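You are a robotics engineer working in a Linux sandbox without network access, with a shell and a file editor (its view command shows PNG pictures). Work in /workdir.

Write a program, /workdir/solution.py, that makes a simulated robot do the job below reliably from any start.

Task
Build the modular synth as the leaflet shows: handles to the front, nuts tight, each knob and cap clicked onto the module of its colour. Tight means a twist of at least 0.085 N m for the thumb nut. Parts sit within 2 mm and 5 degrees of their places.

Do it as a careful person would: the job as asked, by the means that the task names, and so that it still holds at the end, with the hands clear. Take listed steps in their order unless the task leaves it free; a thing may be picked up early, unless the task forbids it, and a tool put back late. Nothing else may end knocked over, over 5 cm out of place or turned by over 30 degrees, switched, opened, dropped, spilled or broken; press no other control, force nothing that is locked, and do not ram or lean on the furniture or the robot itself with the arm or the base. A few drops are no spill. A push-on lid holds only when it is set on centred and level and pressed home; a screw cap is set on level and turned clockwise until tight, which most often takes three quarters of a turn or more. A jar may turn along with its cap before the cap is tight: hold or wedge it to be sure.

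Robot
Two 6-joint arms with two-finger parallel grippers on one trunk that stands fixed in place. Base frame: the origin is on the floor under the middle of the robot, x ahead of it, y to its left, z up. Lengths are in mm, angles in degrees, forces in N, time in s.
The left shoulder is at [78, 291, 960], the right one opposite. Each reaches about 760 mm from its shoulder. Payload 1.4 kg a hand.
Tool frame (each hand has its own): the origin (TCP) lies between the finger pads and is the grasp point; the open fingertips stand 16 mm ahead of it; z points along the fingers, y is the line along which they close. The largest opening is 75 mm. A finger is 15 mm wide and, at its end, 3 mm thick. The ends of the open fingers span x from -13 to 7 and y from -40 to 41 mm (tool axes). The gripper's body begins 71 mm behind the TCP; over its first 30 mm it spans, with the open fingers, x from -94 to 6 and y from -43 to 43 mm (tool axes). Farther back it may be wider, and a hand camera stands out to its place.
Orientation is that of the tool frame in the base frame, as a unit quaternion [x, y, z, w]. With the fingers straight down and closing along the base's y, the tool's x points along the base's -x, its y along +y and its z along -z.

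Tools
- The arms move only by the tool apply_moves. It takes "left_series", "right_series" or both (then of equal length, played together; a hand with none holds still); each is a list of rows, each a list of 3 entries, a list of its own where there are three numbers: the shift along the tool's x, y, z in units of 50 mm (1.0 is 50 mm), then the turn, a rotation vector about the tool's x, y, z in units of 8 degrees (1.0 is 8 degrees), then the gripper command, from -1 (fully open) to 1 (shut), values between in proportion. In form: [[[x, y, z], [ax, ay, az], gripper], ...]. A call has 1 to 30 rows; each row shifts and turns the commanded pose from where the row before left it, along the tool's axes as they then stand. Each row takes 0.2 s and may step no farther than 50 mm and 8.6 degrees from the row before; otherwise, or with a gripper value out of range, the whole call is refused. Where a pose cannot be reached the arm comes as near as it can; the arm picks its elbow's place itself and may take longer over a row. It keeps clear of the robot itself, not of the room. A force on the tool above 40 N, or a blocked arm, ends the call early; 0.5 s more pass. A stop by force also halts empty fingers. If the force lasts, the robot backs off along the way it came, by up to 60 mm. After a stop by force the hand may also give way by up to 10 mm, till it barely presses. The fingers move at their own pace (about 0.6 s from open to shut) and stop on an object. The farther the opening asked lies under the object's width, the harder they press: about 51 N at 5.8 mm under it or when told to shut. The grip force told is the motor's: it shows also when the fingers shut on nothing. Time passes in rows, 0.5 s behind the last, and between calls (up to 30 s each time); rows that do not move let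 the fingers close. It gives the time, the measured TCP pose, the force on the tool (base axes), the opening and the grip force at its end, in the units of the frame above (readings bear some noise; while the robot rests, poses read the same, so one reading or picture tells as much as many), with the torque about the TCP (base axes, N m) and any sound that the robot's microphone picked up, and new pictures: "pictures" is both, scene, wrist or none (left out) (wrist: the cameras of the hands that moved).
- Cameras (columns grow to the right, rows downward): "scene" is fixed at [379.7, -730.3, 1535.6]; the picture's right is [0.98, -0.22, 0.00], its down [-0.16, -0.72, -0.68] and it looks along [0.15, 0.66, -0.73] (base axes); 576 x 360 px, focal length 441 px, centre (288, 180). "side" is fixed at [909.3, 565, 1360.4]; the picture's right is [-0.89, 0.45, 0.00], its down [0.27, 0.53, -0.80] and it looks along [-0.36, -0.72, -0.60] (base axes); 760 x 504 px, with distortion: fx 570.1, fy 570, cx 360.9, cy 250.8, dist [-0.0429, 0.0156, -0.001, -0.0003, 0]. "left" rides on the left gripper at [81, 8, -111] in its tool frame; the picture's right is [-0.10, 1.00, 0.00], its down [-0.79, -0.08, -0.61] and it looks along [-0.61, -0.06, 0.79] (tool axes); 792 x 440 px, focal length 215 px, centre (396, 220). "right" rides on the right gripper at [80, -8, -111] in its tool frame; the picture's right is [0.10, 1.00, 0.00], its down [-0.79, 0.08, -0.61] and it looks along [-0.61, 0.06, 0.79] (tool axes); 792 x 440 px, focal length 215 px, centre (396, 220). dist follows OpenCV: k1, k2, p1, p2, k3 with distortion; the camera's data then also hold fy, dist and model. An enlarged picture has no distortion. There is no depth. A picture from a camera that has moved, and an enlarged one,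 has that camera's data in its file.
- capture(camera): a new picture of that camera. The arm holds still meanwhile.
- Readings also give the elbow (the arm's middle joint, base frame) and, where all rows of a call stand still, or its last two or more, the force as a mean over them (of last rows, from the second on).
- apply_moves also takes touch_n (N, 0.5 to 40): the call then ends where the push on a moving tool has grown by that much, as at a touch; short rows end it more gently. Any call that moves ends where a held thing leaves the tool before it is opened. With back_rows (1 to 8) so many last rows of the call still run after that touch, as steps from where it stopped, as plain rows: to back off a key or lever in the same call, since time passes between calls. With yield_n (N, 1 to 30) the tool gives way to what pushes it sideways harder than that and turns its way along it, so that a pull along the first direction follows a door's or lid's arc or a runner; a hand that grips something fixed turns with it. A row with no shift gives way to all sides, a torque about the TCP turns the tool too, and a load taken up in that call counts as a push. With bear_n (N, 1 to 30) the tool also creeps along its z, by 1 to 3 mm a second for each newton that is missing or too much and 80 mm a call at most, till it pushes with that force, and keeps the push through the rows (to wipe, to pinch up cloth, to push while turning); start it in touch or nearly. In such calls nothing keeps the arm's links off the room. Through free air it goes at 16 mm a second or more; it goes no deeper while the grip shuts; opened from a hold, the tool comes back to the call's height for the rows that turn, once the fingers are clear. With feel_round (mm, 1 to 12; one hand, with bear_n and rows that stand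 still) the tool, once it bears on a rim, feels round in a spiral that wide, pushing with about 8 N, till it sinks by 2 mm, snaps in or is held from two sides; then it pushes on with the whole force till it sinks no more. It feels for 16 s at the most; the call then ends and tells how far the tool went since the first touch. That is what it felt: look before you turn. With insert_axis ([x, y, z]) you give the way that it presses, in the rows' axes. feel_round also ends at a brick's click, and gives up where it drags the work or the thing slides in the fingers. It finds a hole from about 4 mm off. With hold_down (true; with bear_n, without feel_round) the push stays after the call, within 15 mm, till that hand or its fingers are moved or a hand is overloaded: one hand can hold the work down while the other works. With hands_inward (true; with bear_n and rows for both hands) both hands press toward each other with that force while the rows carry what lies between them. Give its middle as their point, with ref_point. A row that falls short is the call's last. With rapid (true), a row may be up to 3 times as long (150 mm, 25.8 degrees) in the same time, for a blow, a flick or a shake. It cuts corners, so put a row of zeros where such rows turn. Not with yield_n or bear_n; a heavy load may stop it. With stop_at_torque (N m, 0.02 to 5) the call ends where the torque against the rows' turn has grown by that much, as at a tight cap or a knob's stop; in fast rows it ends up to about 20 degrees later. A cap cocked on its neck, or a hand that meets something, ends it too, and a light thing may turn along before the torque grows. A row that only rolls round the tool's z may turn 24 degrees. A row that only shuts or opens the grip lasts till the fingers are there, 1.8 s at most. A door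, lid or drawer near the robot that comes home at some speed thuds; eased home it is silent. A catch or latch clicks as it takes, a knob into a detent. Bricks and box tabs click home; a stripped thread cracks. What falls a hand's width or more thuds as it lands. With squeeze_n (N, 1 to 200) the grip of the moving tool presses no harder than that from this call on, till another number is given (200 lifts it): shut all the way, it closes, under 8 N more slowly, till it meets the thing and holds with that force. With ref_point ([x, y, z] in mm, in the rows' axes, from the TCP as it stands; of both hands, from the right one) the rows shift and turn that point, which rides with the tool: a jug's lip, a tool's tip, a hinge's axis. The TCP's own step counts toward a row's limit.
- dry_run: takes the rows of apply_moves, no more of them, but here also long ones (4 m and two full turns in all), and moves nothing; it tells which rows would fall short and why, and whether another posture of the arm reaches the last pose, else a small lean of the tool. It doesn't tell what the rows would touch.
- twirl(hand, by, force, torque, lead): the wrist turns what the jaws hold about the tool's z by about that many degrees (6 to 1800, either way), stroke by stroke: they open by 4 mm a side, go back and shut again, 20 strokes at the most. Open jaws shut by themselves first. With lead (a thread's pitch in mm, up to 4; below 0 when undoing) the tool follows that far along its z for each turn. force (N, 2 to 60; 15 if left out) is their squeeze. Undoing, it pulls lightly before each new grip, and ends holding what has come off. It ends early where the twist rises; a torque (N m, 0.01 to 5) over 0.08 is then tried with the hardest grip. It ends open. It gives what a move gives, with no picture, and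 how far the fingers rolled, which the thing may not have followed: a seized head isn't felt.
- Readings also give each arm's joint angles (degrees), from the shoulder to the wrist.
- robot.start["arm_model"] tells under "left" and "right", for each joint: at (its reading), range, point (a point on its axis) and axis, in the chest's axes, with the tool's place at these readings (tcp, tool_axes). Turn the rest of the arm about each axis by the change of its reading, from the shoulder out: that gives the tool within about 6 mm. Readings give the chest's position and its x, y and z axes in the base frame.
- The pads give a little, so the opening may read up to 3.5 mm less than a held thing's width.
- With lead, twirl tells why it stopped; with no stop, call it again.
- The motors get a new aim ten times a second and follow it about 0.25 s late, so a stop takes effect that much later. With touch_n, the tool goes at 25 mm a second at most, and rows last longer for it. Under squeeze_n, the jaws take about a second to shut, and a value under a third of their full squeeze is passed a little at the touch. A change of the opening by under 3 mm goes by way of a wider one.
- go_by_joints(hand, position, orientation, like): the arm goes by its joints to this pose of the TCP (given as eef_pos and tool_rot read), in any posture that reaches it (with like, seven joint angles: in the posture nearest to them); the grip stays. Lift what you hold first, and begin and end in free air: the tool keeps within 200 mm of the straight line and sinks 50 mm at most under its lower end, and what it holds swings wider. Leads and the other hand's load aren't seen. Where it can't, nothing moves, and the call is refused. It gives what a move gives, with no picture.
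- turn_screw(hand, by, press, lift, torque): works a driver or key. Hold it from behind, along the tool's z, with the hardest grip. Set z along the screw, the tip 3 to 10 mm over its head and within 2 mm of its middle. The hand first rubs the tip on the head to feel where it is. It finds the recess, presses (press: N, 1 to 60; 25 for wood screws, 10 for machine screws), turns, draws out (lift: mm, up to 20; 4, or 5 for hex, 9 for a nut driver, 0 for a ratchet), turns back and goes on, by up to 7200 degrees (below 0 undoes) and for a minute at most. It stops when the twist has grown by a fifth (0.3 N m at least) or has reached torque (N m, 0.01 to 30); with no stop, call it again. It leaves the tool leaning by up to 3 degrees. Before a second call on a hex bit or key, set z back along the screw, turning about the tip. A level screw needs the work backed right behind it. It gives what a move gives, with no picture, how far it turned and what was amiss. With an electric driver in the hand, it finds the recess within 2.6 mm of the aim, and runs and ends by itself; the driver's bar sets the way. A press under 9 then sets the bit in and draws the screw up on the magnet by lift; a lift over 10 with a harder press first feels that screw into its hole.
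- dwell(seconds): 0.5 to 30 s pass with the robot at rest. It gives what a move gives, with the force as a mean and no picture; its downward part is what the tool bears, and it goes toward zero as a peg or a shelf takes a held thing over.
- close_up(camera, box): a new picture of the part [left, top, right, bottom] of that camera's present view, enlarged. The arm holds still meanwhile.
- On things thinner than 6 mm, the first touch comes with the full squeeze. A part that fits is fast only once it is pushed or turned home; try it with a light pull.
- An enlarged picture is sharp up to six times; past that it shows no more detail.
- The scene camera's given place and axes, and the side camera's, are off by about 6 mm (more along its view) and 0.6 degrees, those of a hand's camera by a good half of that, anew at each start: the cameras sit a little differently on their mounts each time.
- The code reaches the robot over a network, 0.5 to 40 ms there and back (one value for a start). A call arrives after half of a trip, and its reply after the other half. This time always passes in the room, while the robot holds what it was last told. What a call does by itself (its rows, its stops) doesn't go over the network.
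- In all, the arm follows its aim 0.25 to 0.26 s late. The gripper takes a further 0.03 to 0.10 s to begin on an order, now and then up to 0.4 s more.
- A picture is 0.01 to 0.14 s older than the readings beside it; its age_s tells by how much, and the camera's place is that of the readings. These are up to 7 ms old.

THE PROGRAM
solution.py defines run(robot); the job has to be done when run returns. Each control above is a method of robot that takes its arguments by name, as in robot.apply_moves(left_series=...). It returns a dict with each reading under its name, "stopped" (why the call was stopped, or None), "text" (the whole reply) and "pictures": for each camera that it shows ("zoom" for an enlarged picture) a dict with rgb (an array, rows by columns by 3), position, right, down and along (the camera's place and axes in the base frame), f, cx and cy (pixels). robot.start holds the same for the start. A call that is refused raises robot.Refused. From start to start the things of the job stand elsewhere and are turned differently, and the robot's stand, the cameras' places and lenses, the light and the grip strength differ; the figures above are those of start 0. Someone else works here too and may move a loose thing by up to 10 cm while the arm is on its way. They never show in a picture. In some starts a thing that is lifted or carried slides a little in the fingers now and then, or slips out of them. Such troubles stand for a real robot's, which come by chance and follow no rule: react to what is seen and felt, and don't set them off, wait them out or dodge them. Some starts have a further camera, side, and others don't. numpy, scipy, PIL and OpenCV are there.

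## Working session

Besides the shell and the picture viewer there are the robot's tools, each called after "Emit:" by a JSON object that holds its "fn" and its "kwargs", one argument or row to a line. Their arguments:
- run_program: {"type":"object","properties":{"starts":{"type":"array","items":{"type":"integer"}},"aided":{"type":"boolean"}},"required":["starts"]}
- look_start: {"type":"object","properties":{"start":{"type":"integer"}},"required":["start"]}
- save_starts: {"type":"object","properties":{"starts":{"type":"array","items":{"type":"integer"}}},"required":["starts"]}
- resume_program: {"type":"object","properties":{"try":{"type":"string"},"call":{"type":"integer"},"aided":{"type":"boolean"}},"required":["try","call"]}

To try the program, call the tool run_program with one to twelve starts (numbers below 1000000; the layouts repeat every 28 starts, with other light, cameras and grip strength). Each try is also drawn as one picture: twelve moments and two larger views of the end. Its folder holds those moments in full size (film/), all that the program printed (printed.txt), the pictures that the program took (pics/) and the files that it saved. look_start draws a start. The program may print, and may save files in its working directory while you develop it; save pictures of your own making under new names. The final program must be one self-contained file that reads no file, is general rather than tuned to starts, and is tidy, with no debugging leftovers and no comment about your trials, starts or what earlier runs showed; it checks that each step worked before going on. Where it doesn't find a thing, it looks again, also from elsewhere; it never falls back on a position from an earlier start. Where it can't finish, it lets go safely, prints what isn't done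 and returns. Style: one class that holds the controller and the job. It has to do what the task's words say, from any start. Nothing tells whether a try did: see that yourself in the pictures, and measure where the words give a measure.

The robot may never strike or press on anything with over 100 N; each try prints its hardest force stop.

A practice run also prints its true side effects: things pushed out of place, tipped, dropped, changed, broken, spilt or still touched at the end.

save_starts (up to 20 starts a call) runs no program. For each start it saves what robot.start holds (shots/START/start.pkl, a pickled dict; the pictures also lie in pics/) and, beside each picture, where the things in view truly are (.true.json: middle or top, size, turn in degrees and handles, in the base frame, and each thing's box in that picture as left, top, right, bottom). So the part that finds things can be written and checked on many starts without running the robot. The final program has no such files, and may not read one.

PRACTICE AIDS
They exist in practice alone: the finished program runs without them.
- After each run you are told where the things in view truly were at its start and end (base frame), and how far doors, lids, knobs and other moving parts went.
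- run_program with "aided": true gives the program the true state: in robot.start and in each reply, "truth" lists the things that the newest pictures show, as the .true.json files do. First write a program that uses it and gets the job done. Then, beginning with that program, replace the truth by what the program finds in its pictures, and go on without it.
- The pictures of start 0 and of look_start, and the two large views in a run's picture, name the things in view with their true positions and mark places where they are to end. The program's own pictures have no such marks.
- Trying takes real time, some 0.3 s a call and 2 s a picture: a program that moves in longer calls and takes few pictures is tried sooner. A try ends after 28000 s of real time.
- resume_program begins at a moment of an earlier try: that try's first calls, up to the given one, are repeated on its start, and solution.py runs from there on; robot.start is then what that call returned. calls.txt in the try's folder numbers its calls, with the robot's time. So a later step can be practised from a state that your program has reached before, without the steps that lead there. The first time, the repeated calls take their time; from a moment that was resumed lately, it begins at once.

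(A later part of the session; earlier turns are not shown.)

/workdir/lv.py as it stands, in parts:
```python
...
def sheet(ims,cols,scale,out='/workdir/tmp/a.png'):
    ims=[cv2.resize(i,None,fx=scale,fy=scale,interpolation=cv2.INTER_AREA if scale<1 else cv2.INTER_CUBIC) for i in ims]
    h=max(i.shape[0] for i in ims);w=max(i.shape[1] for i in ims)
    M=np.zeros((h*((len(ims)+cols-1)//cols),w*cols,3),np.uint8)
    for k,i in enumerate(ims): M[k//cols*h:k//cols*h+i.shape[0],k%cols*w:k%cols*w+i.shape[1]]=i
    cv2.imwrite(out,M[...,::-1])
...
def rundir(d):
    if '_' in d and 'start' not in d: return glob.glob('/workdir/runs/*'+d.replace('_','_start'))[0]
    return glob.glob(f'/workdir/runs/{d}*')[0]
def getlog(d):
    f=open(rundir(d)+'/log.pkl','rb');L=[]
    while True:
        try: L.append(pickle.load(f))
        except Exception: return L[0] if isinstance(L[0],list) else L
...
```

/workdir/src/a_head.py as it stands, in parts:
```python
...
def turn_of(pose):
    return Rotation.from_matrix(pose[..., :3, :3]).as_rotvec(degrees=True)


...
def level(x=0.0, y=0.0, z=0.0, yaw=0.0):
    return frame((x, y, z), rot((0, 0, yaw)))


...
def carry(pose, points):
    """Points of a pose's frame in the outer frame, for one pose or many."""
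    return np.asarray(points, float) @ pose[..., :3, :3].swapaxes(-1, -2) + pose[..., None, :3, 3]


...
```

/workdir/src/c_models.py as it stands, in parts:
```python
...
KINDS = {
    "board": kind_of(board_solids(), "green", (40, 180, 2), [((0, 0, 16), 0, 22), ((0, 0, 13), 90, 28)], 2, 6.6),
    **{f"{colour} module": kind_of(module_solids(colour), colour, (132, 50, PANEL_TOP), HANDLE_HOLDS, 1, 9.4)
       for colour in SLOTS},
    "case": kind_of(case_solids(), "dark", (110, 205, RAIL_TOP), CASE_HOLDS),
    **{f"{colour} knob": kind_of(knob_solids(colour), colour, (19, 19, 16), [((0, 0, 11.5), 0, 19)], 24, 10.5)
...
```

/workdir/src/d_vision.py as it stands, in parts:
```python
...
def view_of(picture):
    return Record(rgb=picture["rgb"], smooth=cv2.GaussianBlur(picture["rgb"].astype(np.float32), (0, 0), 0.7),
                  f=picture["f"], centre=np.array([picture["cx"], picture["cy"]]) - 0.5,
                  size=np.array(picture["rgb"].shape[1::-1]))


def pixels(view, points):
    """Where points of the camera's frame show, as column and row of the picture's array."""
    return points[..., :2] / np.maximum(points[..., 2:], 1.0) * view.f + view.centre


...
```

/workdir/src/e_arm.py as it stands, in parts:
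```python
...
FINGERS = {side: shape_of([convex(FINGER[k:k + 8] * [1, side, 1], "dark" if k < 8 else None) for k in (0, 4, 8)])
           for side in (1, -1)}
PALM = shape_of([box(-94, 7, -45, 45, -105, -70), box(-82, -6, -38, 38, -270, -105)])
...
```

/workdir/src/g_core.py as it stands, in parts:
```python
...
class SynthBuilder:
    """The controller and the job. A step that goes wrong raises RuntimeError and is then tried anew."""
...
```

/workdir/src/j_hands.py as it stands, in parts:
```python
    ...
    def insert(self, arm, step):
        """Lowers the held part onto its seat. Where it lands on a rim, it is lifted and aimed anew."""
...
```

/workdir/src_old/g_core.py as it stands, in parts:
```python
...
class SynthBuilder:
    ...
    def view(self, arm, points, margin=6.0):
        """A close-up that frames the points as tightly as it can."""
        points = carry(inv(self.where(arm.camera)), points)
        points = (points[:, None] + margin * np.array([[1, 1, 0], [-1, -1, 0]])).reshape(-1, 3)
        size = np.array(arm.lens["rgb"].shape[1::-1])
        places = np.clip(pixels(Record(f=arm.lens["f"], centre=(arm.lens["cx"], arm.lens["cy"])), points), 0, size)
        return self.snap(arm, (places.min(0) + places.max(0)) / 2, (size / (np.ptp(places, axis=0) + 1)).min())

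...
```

```bash
cd /workdir && awk '/=== MOUNT/{p=1} p' runs/020_start3/o.txt | grep -v -e spot -e ' case ' | awk '/wide/{exit} 1' | cut -c1-150 | head -120
```

```text
254 === MOUNT board [0. 0.]
254 PLAN board [436. 307.] 0.0 left [436. 307. 762.] h-0 l12 rest None
268   #134 l board  sh 0.96 n 891 sur 0.9 d [-0.3  0.7 -0.4  0.1  0.5  0.1]
270   #135 l board  sh 0.95 n 883 sur 1.3 d [-0.6  0.4 -0.5  0.   0.5  0. ]
272   #136 l board  sh 0.94 n 815 sur 1.1 d [-0.  -0.3 -0.4 -0.   0.5 -0.1]
273 grasped board l [436. 309. 762.] h0 l12 F [-5.1, 0.3, 4.7] Tz -0.01 w 20.8 elb 103.0
273    in hand [ 0.6  1.1  0.1  0.  -0.2  0.3]
274   #137 l board  sh 0.81 n 659 sur 0.9 d [ 0.4  1.1 -0.2  0.   0.7  0.1]
279   #139 l board  sh 0.72 n 619 sur 0.4 d [-0.  -0.   0.1 -0.1 -0.3  0. ]
283   #142 l board  sh 0.94 n 807 sur 0.2 d [-0.   0.  -0.  -0.  -0.1  0. ]
287 lowered 0.1 [-0.8  0. ] l [419.  15. 773.] h-16 l13 F [0.1, -0.4, 5.7] Tz 0.05 w 20.8 elb 74.0
287   #144 l board  sh 0.80 n 680 sur 0.1 d [ 0.  -0.  -0.   0.   0.1 -0. ]
287    misfit [0.8 0.6]
292   #146 l board  sh 0.71 n 652 sur 0.6 d [-0.2  0.1  0.1  0.3  0.9  0.1]
292    misfit [0.9 0.7]
292    misfit [0.9 0.7]
292 CHECKPOINT call 273 real 326
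292 === MOUNT red module [ 0.  76.5]
292 PLAN red module [542. 303.] 0.0 left [495. 302. 785.] h1 l12 rest None
297   #147 l red module  sh 0.94 n 410 sur 1.8 d [-0.3 -1.6  1.7  0.1 -0.  -0.2]
299   #148 l red module  sh 0.95 n 441 sur 2.6 d [-1.1  1.5 -0.8  0.1  0.2  0.2]
300   #149 l red module  sh 0.95 n 439 sur 0.8 d [ 0.2  0.4  0.3  0.1 -0.   0.1]
301   #150 l red module  sh 0.94 n 391 sur 0.6 d [-0.1  0.4  0.   0.   0.1  0. ]
302 grasped red module l [495. 302. 785.] h1 l12 F [0.2, -0.9, 3.5] Tz -0.03 w 13.2 elb 81.0
302    in hand [ 1.  -0.5 -0.   0.1 -0.   0.1]
303   #151 l red module  sh 0.92 n 325 sur 0.5 d [-0.2  0.2  0.2  0.5  0.   0.5]
308   #153 l red module  sh 0.93 n 351 sur 0.2 d [-0.   0.   0.   0.2 -0.1 -0. ]
311   #156 l red module  sh 0.94 n 356 sur 0.2 d [-0.1 -0.   0.  -0.   0.  -0. ]
316 lowered 0.6 [-0.9  0.3] l [397. 102. 813.] h-17 l12 F [-3.9, 3.3, 5.4] Tz 0.06 w 13.2 elb 96.0
316   #158 l red module  sh 0.92 n 340 sur 0.6 d [ 0.2 -0.2 -0.2 -0.1 -0.1 -0. ]
316    misfit [0.6 1.3]
321   #160 l red module  sh 0.96 n 456 sur 0.2 d [ 0.  -0.1 -0.1 -0.1  0.2 -0.1]
321    misfit [0.6 1.2]
321    misfit [0.6 1.2]
321 CHECKPOINT call 308 real 357
321 === MOUNT blue module [ 0.  25.5]
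321 PLAN blue module [ 585. -245.] 0.2 right [ 540. -260.  785.] h107 l12 rest None
337   #161 r blue module  sh 0.88 n 600 sur 1.3 d [-0.5 -1.1 -0.  -0.6 -0.3 -0.2]
338   #162 r blue module  sh 0.85 n 560 sur 1.4 d [-0.1 -0.7  0.1 -0.1  0.2  0.3]
340   #163 r blue module  sh 0.96 n 639 sur 2.5 d [ 0.7 -0.8  1.4  0.3 -0.  -0.3]
341   #164 r blue module  sh 0.96 n 606 sur 1.7 d [-0.9 -0.4 -0.7  0.2  0.2 -0. ]
342 grasped blue module r [ 540. -261.  786.] h107 l12 F [0.2, 1.4, 3.6] Tz 0.05 w 11.3 elb 60.0
342    in hand [-0.2 -0.   0.2 -0.1  0.   0.2]
343   #165 r blue module  sh 0.97 n 538 sur 1.0 d [ 0.1 -0.8 -0.   0.1 -0.  -0.1]
349   #167 r blue module  sh 0.94 n 545 sur 0.3 d [-0.  -0.1 -0.  -0.1 -0.  -0. ]
355   #172 r blue module  sh 0.94 n 544 sur 0.5 d [-0.1 -0.   0.2  0.2  0.1  0.1]
359 lowered 5.7 [-0.6 -0. ] r [381.  43. 819.] h74 l12 F [2.7, 2.1, 10.6] Tz -0.01 w 11.3 elb 68.0
359   #174 r blue module  sh 0.93 n 538 sur 2.8 d [ 0.6 -0.3  0.8 -0.  -1.  -0.3]
359    misfit [2.2 9. ]
366   #178 r blue module  sh 0.95 n 545 sur 0.5 d [-0.2 -0.1  0.2  0.1  0.  -0. ]
370 lowered 5.0 [ 1.2 -0.3] r [381.  42. 819.] h74 l12 F [2.1, 1.9, 12.7] Tz -0.04 w 11.4 elb 68.0
370   #180 r blue module  sh 0.92 n 530 sur 1.4 d [ 0.3 -0.1  0.4 -0.1 -0.5 -0.1]
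370    misfit [2.7 8.9]
375   #183 r blue module  sh 0.94 n 542 sur 0.5 d [-0.2 -0.1  0.1 -0.1  0.1  0. ]
381 lowered 5.6 [ 1.4 -0.6] r [380.  40. 820.] h74 l12 F [-2.2, -1.5, 9.2] Tz -0.01 w 11.4 elb 68.0
381   #185 r blue module  sh 0.93 n 535 sur 1.5 d [ 0.3 -0.1  0.6 -0.  -0.4 -0. ]
381    misfit [1.1 9. ]
386   #188 r blue module  sh 0.93 n 533 sur 1.1 d [-0.3  0.1 -0.2  0.2  0.3  0. ]
390 lowered 5.9 [ 1.5 -0.3] r [381.  40. 820.] h74 l12 F [-1.3, -0.4, 8.6] Tz -0.01 w 11.6 elb 67.0
390   #190 r blue module  sh 0.93 n 534 sur 1.5 d [ 0.3 -0.2  0.6 -0.1 -0.4  0. ]
390    misfit [1.1 9.1]
398   #195 r blue module  sh 0.95 n 546 sur 1.3 d [-0.3  0.1 -0.4  0.   0.4 -0. ]
403 lowered 5.1 [1.9 1. ] r [381.  42. 819.] h74 l12 F [0.5, 3.8, 9.6] Tz -0.07 w 11.6 elb 67.0
403   #197 r blue module  sh 0.93 n 533 sur 2.2 d [ 0.6 -0.   0.6 -0.  -0.7  0.1]
403    misfit [2.4 8.8]
410   #201 r blue module  sh 0.93 n 530 sur 1.8 d [-0.5  0.2 -0.5  0.2  0.6  0.1]
415 lowered 5.0 [1.5 0.3] r [381.  40. 819.] h74 l11 F [-0.3, 2.4, 12.8] Tz -0.07 w 11.6 elb 67.0
415   #203 r blue module  sh 0.92 n 527 sur 1.6 d [ 0.5 -0.   0.4 -0.1 -0.5 -0. ]
415    misfit [1.8 9. ]
423   #208 r blue module  sh 0.93 n 534 sur 1.8 d [-0.6  0.  -0.2  0.2  0.6  0.1]
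427 lowered 5.1 [ 1.2 -0.3] r [380.  39. 819.] h74 l12 F [1.7, 2.9, 11.2] Tz 0.01 w 11.6 elb 68.0
427   #210 r blue module  sh 0.91 n 523 sur 1.2 d [ 0.4  0.   0.2 -0.1 -0.4  0. ]
427    misfit [0.8 8.9]
433   #214 r blue module  sh 0.93 n 533 sur 1.1 d [-0.2  0.1 -0.3  0.   0.3  0. ]
438 lowered 6.5 [2.  0.2] r [381.  40. 821.] h74 l12 F [-2.8, -0.8, 6.7] Tz -0.03 w 11.5 elb 67.0
438   #216 r blue module  sh 0.94 n 538 sur 0.6 d [ 0.2  0.1 -0.   0.1 -0.2 -0. ]
438    misfit [1.7 9.1]
445   #220 r blue module  sh 0.92 n 528 sur 1.7 d [-0.6 -0.4  0.3 -0.2  0.5  0.2]
447 lowered 6.3 [1.  0.1] r [380.  40. 820.] h74 l12 F [2.8, 4.2, 7.1] Tz 0.06 w 11.6 elb 68.0
447   #222 r blue module  sh 0.92 n 527 sur 2.1 d [ 0.7  0.2  0.3  0.  -0.7 -0.1]
447    misfit [0.7 9.1]
453   #225 r blue module  sh 0.90 n 516 sur 1.9 d [-0.7 -0.1 -0.1  0.2  0.6  0.2]
457 lowered 6.2 [ 0.8 -0.7] r [381.  39. 820.] h74 l12 F [1.1, 3.8, 10.0] Tz 0.02 w 11.6 elb 68.0
457   #227 r blue module  sh 0.92 n 527 sur 2.2 d [ 0.8  0.2 -0.  -0.  -0.8 -0.2]
457    misfit [2.1 9.2]
460 !!! SETBACK RuntimeError: the blue module doesn't go onto its seat
465   #228 r blue module  sh 0.95 n 543 sur 1.9 d [-0.5  0.  -0.6 -0.   0.6  0. ]
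468 lowered 0.9 [1.5 0.8] r [247. 153. 788.] h90 l11 F [0.6, 5.5, 5.0] Tz 0.04 w 11.5 elb 59.0
472 HEARD thud, thud
```

```bash
cd /workdir && grep -h -e chart runs/020_start{0,3}/o.txt | head -12;  grep -h wide runs/020_start0/o.txt | head -8; python - <<'EOF'
exec(open('dev.py').read())
ims=[]
L=getlog('020_start0')
ch=[e for e in L if e['name']=='chart'];w=[e for e in L if e['name']=='wide']
ims+=[cv2.imdecode(e['views'][0]['png'],1) for e in ch[1:2]+w[:4]+[L[83],L[85]]]
L=getlog('020_start3')
ch=[e for e in L if e['name']=='chart'];w=[e for e in L if e['name']=='wide']
ims+=[cv2.imdecode(e['views'][0]['png'],1) for e in ch[:1]]
sheet(ims,2,1)
EOF
```

```text
105   #82 chart
169   #137 chart
335   #222 chart
502   #311 chart
630   #417 chart
753   #502 chart
881   #603 chart
1005   #686 chart
1134   #793 chart
141   #108 chart
592   #350 chart
719   #493 chart
27   #6 wide right
40   #35 wide right
60   #53 wide left
68   #65 wide left
75   #68 wide left
81   #71 wide left
97   #74 wide right
105   #78 wide rightTraceback (most recent call last):
  File "<stdin>", line 1, in <module>
  File "<string>", line 4, in <module>
  File "/workdir/src/h_survey.py", line 3
    def survey(self):
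IndentationError: unexpected indent
```

View /workdir/tmp/a.png

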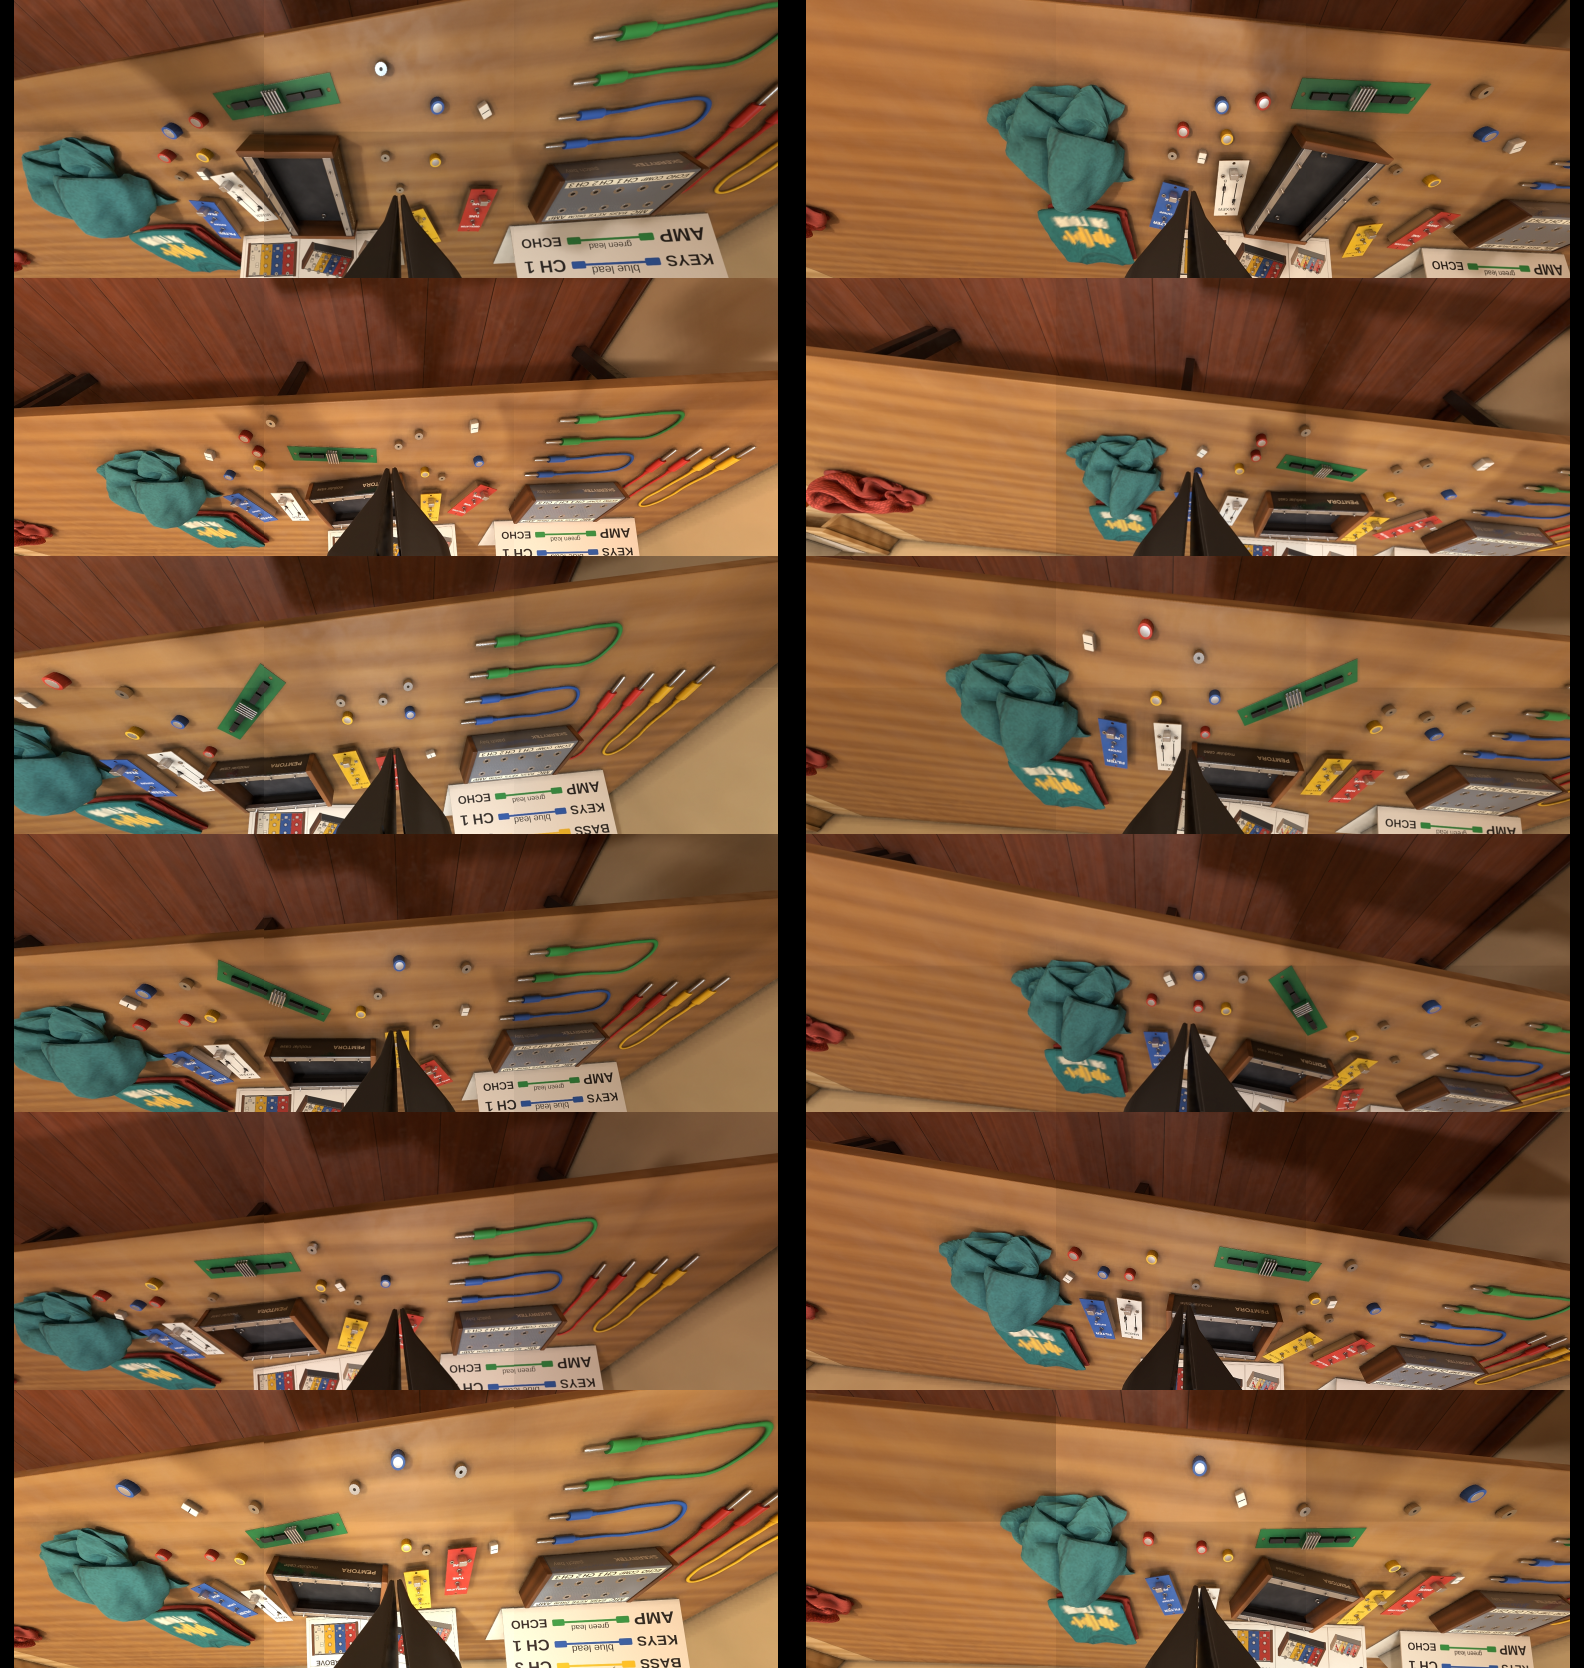

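```bash
cd /workdir && cp dev.py dev_old.py && cat > dev.py <<'EOF'
import pickle,sys,glob,json,time,os
sys.path.insert(0,'/workdir')
from lv import sheet,label,getlog,rundir
if os.path.exists('/workdir/tmp/a.png'): os.remove('/workdir/tmp/a.png')
open('/workdir/tmp/all.py','w').write(''.join(open(f).read() for f in sorted(glob.glob('/workdir/src/[a-w]_*.py'))))
exec(compile(open('/workdir/tmp/all.py').read(),'/workdir/tmp/all.py','exec'))
np.set_printoptions(precision=2,suppress=True,linewidth=200)
def draw(view,fit,im=None,k=1):
    if im is None: im=cv2.resize(view.rgb,None,fx=k,fy=k,interpolation=cv2.INTER_CUBIC)
    for v,line,off,hit in fit.marks:
        if v is not view: continue
        P=(pixels(view,carry(fit.pose,line.points))+.5)*k-.5
        for p,h in zip(P,hit): cv2.circle(im,tuple(int(round(a*16)) for a in p),12,(0,255,0) if h else (255,0,255),-1,cv2.LINE_AA,4)
    return im
def unpack(v):
    return view_of(dict(rgb=cv2.imdecode(v['png'],1),f=v['f'],cx=v['centre'][0]+.5,cy=v['centre'][1]+.5))
def blockers_of(e):
    B=inv(e['cam']);T=B@e['tool']
    return [(PALM,T,.8)]+[(FINGERS[s],T@level(y=s*e['width']/2),.8) for s in (1,-1)]+[(KINDS[n].shape,B@P,-.3) for n,P in e['others']]
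def ck(run,n=None):
    fs=sorted(glob.glob(rundir(run)+'/ck*.pkl'),key=lambda f:int(f.split('ck')[-1][:-4]))
    b=SynthBuilder.__new__(SynthBuilder);b.__dict__.update(pickle.load(open(fs[0] if n is None else rundir(run)+f'/ck{n}.pkl','rb')))
    for t in b.kit: t.kind=KINDS[t.name];t.shape=t.kind.shape
    return b
def p6(T): return np.r_[T[:3,3],turn_of(T)].round(1)
def hl(T): return f"{T[:3,3].round()} h{np.degrees(np.arctan2(-T[0,1],T[1,1])):.0f} l{-np.degrees(np.arcsin(np.clip(T[2,0],-1,1))):.0f}"
def truth_of(s):
    seen={}
    for f in glob.glob(f'/workdir/shots/{s}/**/*.true.json',recursive=True):
        for t in json.load(open(f))['things']: seen[(t['name'],tuple(t['centre']))]=t
    return list(seen.values())
EOF
python - <<'EOF'
exec(open('dev.py').read())
ims=[]
L=getlog('020_start0')
ch=[e for e in L if e['name']=='chart'];w=[e for e in L if e['name']=='wide']
ims+=[cv2.imdecode(e['views'][0]['png'],1) for e in ch[1:2]+w[:4]+[L[83],L[85]]]
L=getlog('020_start3')
ch=[e for e in L if e['name']=='chart'];w=[e for e in L if e['name']=='wide']
ims+=[cv2.imdecode(e['views'][0]['png'],1) for e in ch[:1]]
sheet(ims,2,.8)
C=pickle.load(open('runs/020_start0/calls.pkl','rb'))
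for c in C:
    if 100<c['t']<125: print(c['t'],c['hand'],c['q'],c['aim']-c['q'])
for r in (0,2,3):
  for c in pickle.load(open(f'runs/020_start{r}/calls.pkl','rb')):
    if abs(c['aim']-c['q']).max()>3 and c['t']<400: print(r,c['t'],c['hand'],c['q'],c['aim']-c['q'])
EOF
```

```text
105.4 right [-6.28 25.83 87.72 45.33 -3.15 -5.55] [-0.16 -0.34  0.15 -0.42  0.56  0.73]
121.8 right [32.92 58.28 56.37 65.87 10.54 77.71] [ 0.19  0.67 -0.38  0.34  0.54  0.48]
123.6 right [32.92 58.44 56.2  65.99 10.54 77.71] [ 0.   -0.16  0.16 -0.12  0.    0.  ]
124.5 right [32.92 58.45 56.19 65.99 10.54 77.71] [ 0.   -0.17  0.18 -0.12  0.    0.  ]
```

View /workdir/tmp/a.png

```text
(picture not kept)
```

```bash
cd /workdir; awk '/=== CASE/{exit} 1' runs/020_start0/o.txt | grep -v -e spot -e 'nut' -e 'cap ' -e knob | cut -c1-120; awk '/SETBACK/{p=1} /#139/{exit} p' runs/020_start0/o.txt | grep -v -e spot -e 'nut' -e 'cap ' -e knob | cut -c1-120 | grep ' r '; python - <<'EOF'
exec(open('dev.py').read())
print(glob.glob(rundir('020_start0')+'/ck*'))
for n in (None,174,285):
  b=ck('020_start0',n)
  for a in b.arms:
    sd=np.sqrt(np.diag(b.spread))
    print(a.hand,a.joints.offsets,sd[a.joints.slot],p6(a.base.local),sd[a.base.slot],p6(a.camera.local)[:3])
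EOF
grep -n '' runs/020_start0/calls.txt | sed -n '108,122p' | cut -c1-200
```

```text
8   #0 l tool  sh 0.86 n 222 sur 1.7 d [ 3.2  0.9 -3.1 -0.3  0.1  0.3]
9   #1 l tool  sh 0.87 n 311 sur 1.7 d [ 0.4 -0.2 -0.3  0.1  0.3  0.1]
10   #2 l tool  sh 0.88 n 362 sur 3.2 d [ 0.9 -0.2 -0.7  0.1  0.2  0.1]
23   #3 r tool  sh 0.83 n 218 sur 2.4 d [ 2.8  3.5 -5.8  0.1  0.6  0.1]
24   #4 r tool  sh 0.73 n 260 sur 3.1 d [-1.  -0.2  0.8 -0.2 -0.3  0. ]
25   #5 r tool  sh 0.69 n 287 sur 0.7 d [ 0.  -0.  -0.  -0.1 -0.2  0. ]
27   #6 wide right
27   #7 r board  sh 0.98 n 1002 sur 1.6 d [ 6.   2.5 -9.7 -1.6  4.1  0.6]
27   #8 r red module  sh 0.97 n 411 sur 0.4 d [22.3  0.7  0.8  0.  -0.1 -2.8]
27   #9 r red module  sh 0.61 n 263 sur 1.5 d [23.3  2.6 -0.3 -0.5 -0.4 -2.5]
27   #10 r blue module  sh 0.92 n 391 sur 1.4 d [ 4.3 -2.4 -1.6 -0.1 -0.2  2.6]
27   #11 r blue module  sh 0.67 n 257 sur 0.8 d [ 3.8 -2.1 -1.   0.1 -0.   2.5]
27   #12 r yellow module  sh 0.79 n 283 sur 1.3 d [ 1.2  2.1 -0.4 -0.6 -0.2 -2.2]
27   #13 r yellow module  sh 0.60 n 217 sur 2.5 d [ 1.2  2.5 -0.7 -1.2 -0.3 -2.4]
27   #14 r white module  sh 0.97 n 544 sur 2.4 d [-3.1  0.2  2.2 -0.2 -0.1 -1. ]
27   #15 r white module  sh 0.62 n 316 sur 2.2 d [-3.   0.1  2.  -0.3 -0.1 -1. ]
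40   #35 wide right
40   #36 r blue module  sh 0.93 n 492 sur 2.4 d [-0.6 -5.7  2.7 -0.9  0.4 -0. ]
40   #37 r white module  sh 0.97 n 758 sur 1.5 d [ 0.5 -0.4  0.  -0.1 -0.2  0.1]
40   #38 r case  sh 0.88 n 563 sur 1.1 d [ 1.2  9.8  0.1 -0.2  0.2 -1. ]
40   #39 r case  sh 0.84 n 537 sur 1.0 d [ 2.2 10.3 -0.7 -0.2 -0.1 -1. ]
40   front False
40   front False
40   #40 r case  sh 0.56 n 390 sur 2.8 d [ 4.1  3.1 -2.1 -0.3 -0.4 -1.1]
40   #41 r case BAD sh 0.55 n 358 sur 0.4 d [ 2.2  2.7 -0.1 -0.1 -0.  -0.9]
40   #42 r case BAD sh 0.44 n 331 sur 3.3 d [ -8.4  -3.7  -2.    0.1  -0.5 -10.6]
40   #43 r case BAD sh 0.45 n 305 sur 2.6 d [-10.4  -3.5  -0.1   0.6  -0.1 -10. ]
60   #53 wide left
60   #54 l red module  sh 0.94 n 442 sur 2.0 d [-18.7 -12.5   6.2  -2.   -1.4   0.7]
60   #55 l board  sh 0.87 n 615 sur 1.3 d [ 0.  -0.1 -1.7 -0.  -0.1 -0.2]
68   #65 wide left
68   #66 l red module  sh 0.89 n 489 sur 1.1 d [ 1.3  0.2 -0.5  0.  -0.3  0.1]
68   #67 l yellow module  sh 0.75 n 325 sur 1.8 d [-0.6 -0.8  0.1  0.   0.1  0.1]
75   #68 wide left
75   #69 l red module  sh 0.90 n 431 sur 0.7 d [-0.5 -0.6 -0.7 -0.1  0.1  0. ]
75   #70 l yellow module  sh 0.96 n 481 sur 1.4 d [-0.8 -0.2  0.6 -0.   0.2 -0.1]
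81   #71 wide left
81   #72 l red module  sh 0.83 n 406 sur 1.7 d [-0.3  1.3 -1.2  0.7 -0.3  0.1]
81   #73 l yellow module  sh 0.84 n 485 sur 2.1 d [-1.2  0.8  0.5  0.   0.2 -0.2]
97   #74 wide right
97   #75 r white module  sh 0.96 n 536 sur 1.0 d [ 1.2  1.   0.3 -0.2 -0.2  0.1]
97   #76 r case  sh 0.97 n 2907 sur 1.7 d [ 1.2  1.8 -1.5 -0.4  0.2 -0.6]
97   #77 r case  sh 0.97 n 2319 sur 1.7 d [ 1.5  1.8 -1.7 -0.4  0.1 -0.6]
97   front True
97   front False
105   #78 wide right
105   #79 r blue module  sh 0.98 n 480 sur 1.3 d [ 0.   0.8  1.4 -0.1 -0.  -0.2]
105   #80 r white module  sh 0.97 n 615 sur 1.8 d [ 1.3  0.  -1.1 -0.4 -0.1 -0.1]
105   #81 r case  sh 0.96 n 1073 sur 1.4 d [-0.4 -0.5 -0.5 -0.1  0.2  0.2]
105   #82 chart
105 CHECKPOINT call 111 real 125
134   #87 r case  sh 0.98 n 901 sur 0.7 d [ 1.   0.1  0.4 -0.1 -0.2 -0. ]
134   #88 r board  sh 0.98 n 900 sur 1.0 d [-0.  -0.1  0.5  0.   0.4 -1.7]
134   #89 r blue module  sh 0.92 n 397 sur 1.9 d [ 3.4 -1.1 -1.8  0.1 -0.1  0.1]
134   #90 r blue module  sh 0.67 n 261 sur 1.3 d [ 2.8 -0.7 -1.1  0.3  0.   0. ]
134   #91 r yellow module  sh 0.80 n 288 sur 1.2 d [ 1.9  3.4  0.2 -0.3 -0.3  0.2]
134   #92 r yellow module BAD sh 0.55 n 196 sur 2.1 d [ 1.9  3.8 -0.1 -0.9 -0.3  0. ]
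134   #93 r white module  sh 0.98 n 516 sur 2.2 d [-2.1  0.7  1.8 -0.1 -0.1  1.7]
134   #94 r white module  sh 0.63 n 311 sur 2.0 d [-0.9  0.5  1.3 -0.2  0.3  1.7]
146   #115 r blue module  sh 0.91 n 472 sur 1.7 d [-1.7  0.7  0.5 -0.   0.4 -0.1]
146   #116 r white module  sh 0.97 n 710 sur 1.9 d [ 0.2 -0.5  0.3  0.  -0.2  0. ]
193   #138 r board  sh 0.97 n 890 sur 1.2 d [ 1.   1.4  1.4  0.1  0.2 -0. ]
['/workdir/runs/020_start0/ck827.pkl', '/workdir/runs/020_start0/ck316.pkl', '/workdir/runs/020_start0/ck731.pkl', '/workdir/runs/020_start0/ck285.pkl', '/workdir/runs/020_start0/ck111.pkl', '/workdir/runs/020_start0/ck174.pkl', '/workdir/runs/020_start0/ck621.pkl', '/workdir/runs/020_start0/ck525.pkl', '/workdir/runs/020_start0/ck412.pkl']
left [ 0.11  0.5   0.09  1.3   1.36 -0.14] [0.49 0.52 0.54 0.73 0.33 0.4 ] [ 77.8 301.8 959.5   0.    0.1   0.1] [6.03 5.57 8.61 0.28 0.5  0.44] [  83.8    6.6 -115.2]
right [ 0.08  0.24 -0.12 -3.94  1.39  2.29] [0.48 0.5  0.54 0.73 0.3  0.37] [  59.5 -298.1  958.7    0.1   -0.2    0.1] [4.84 5.87 8.57 0.25 0.49 0.43] [  82.2   -9.5 -116. ]
left [ 0.04  0.51  0.05  1.33  1.39 -0.2 ] [0.48 0.51 0.53 0.69 0.31 0.36] [ 75.9 302.2 959.4   0.    0.2   0. ] [5.51 5.16 8.53 0.27 0.48 0.43] [  83.9    6.6 -115.2]
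right [ 0.03  0.25 -0.1  -4.02  1.39  2.25] [0.47 0.5  0.53 0.69 0.28 0.34] [  56.5 -297.4  958.8    0.1   -0.2    0. ] [4.34 5.4  8.5  0.24 0.47 0.43] [  82.2   -9.5 -116. ]
left [ 0.    0.85 -0.02  1.64  1.29 -0.33] [0.45 0.42 0.47 0.53 0.2  0.22] [ 76.5 300.6 956.9  -0.   -0.4   0. ] [4.82 4.71 8.2  0.18 0.31 0.42] [  83.8    6.6 -115.1]
right [-0.13  0.75 -0.3  -4.08  1.45  2.36] [0.45 0.35 0.47 0.48 0.17 0.2 ] [  53.2 -298.7  959.     0.1   -0.4   -0.1] [3.48 4.83 8.18 0.15 0.28 0.42] [  82.2   -9.4 -116. ]
108:108 105.4 s capture
109:109 105.8 s close_up
110:110 105.9 s close_up
111:111 106.1 s close_up
112:112 120.3 s apply_moves
113:113 121.8 s apply_moves
114:114 121.8 s close_up
115:115 122.1 s close_up
116:116 122.4 s close_up
117:117 122.7 s close_up
118:118 122.7 s close_up
119:119 122.8 s close_up
120:120 123.6 s apply_moves
121:121 124.5 s apply_moves
122:122 126.5 s apply_moves
```

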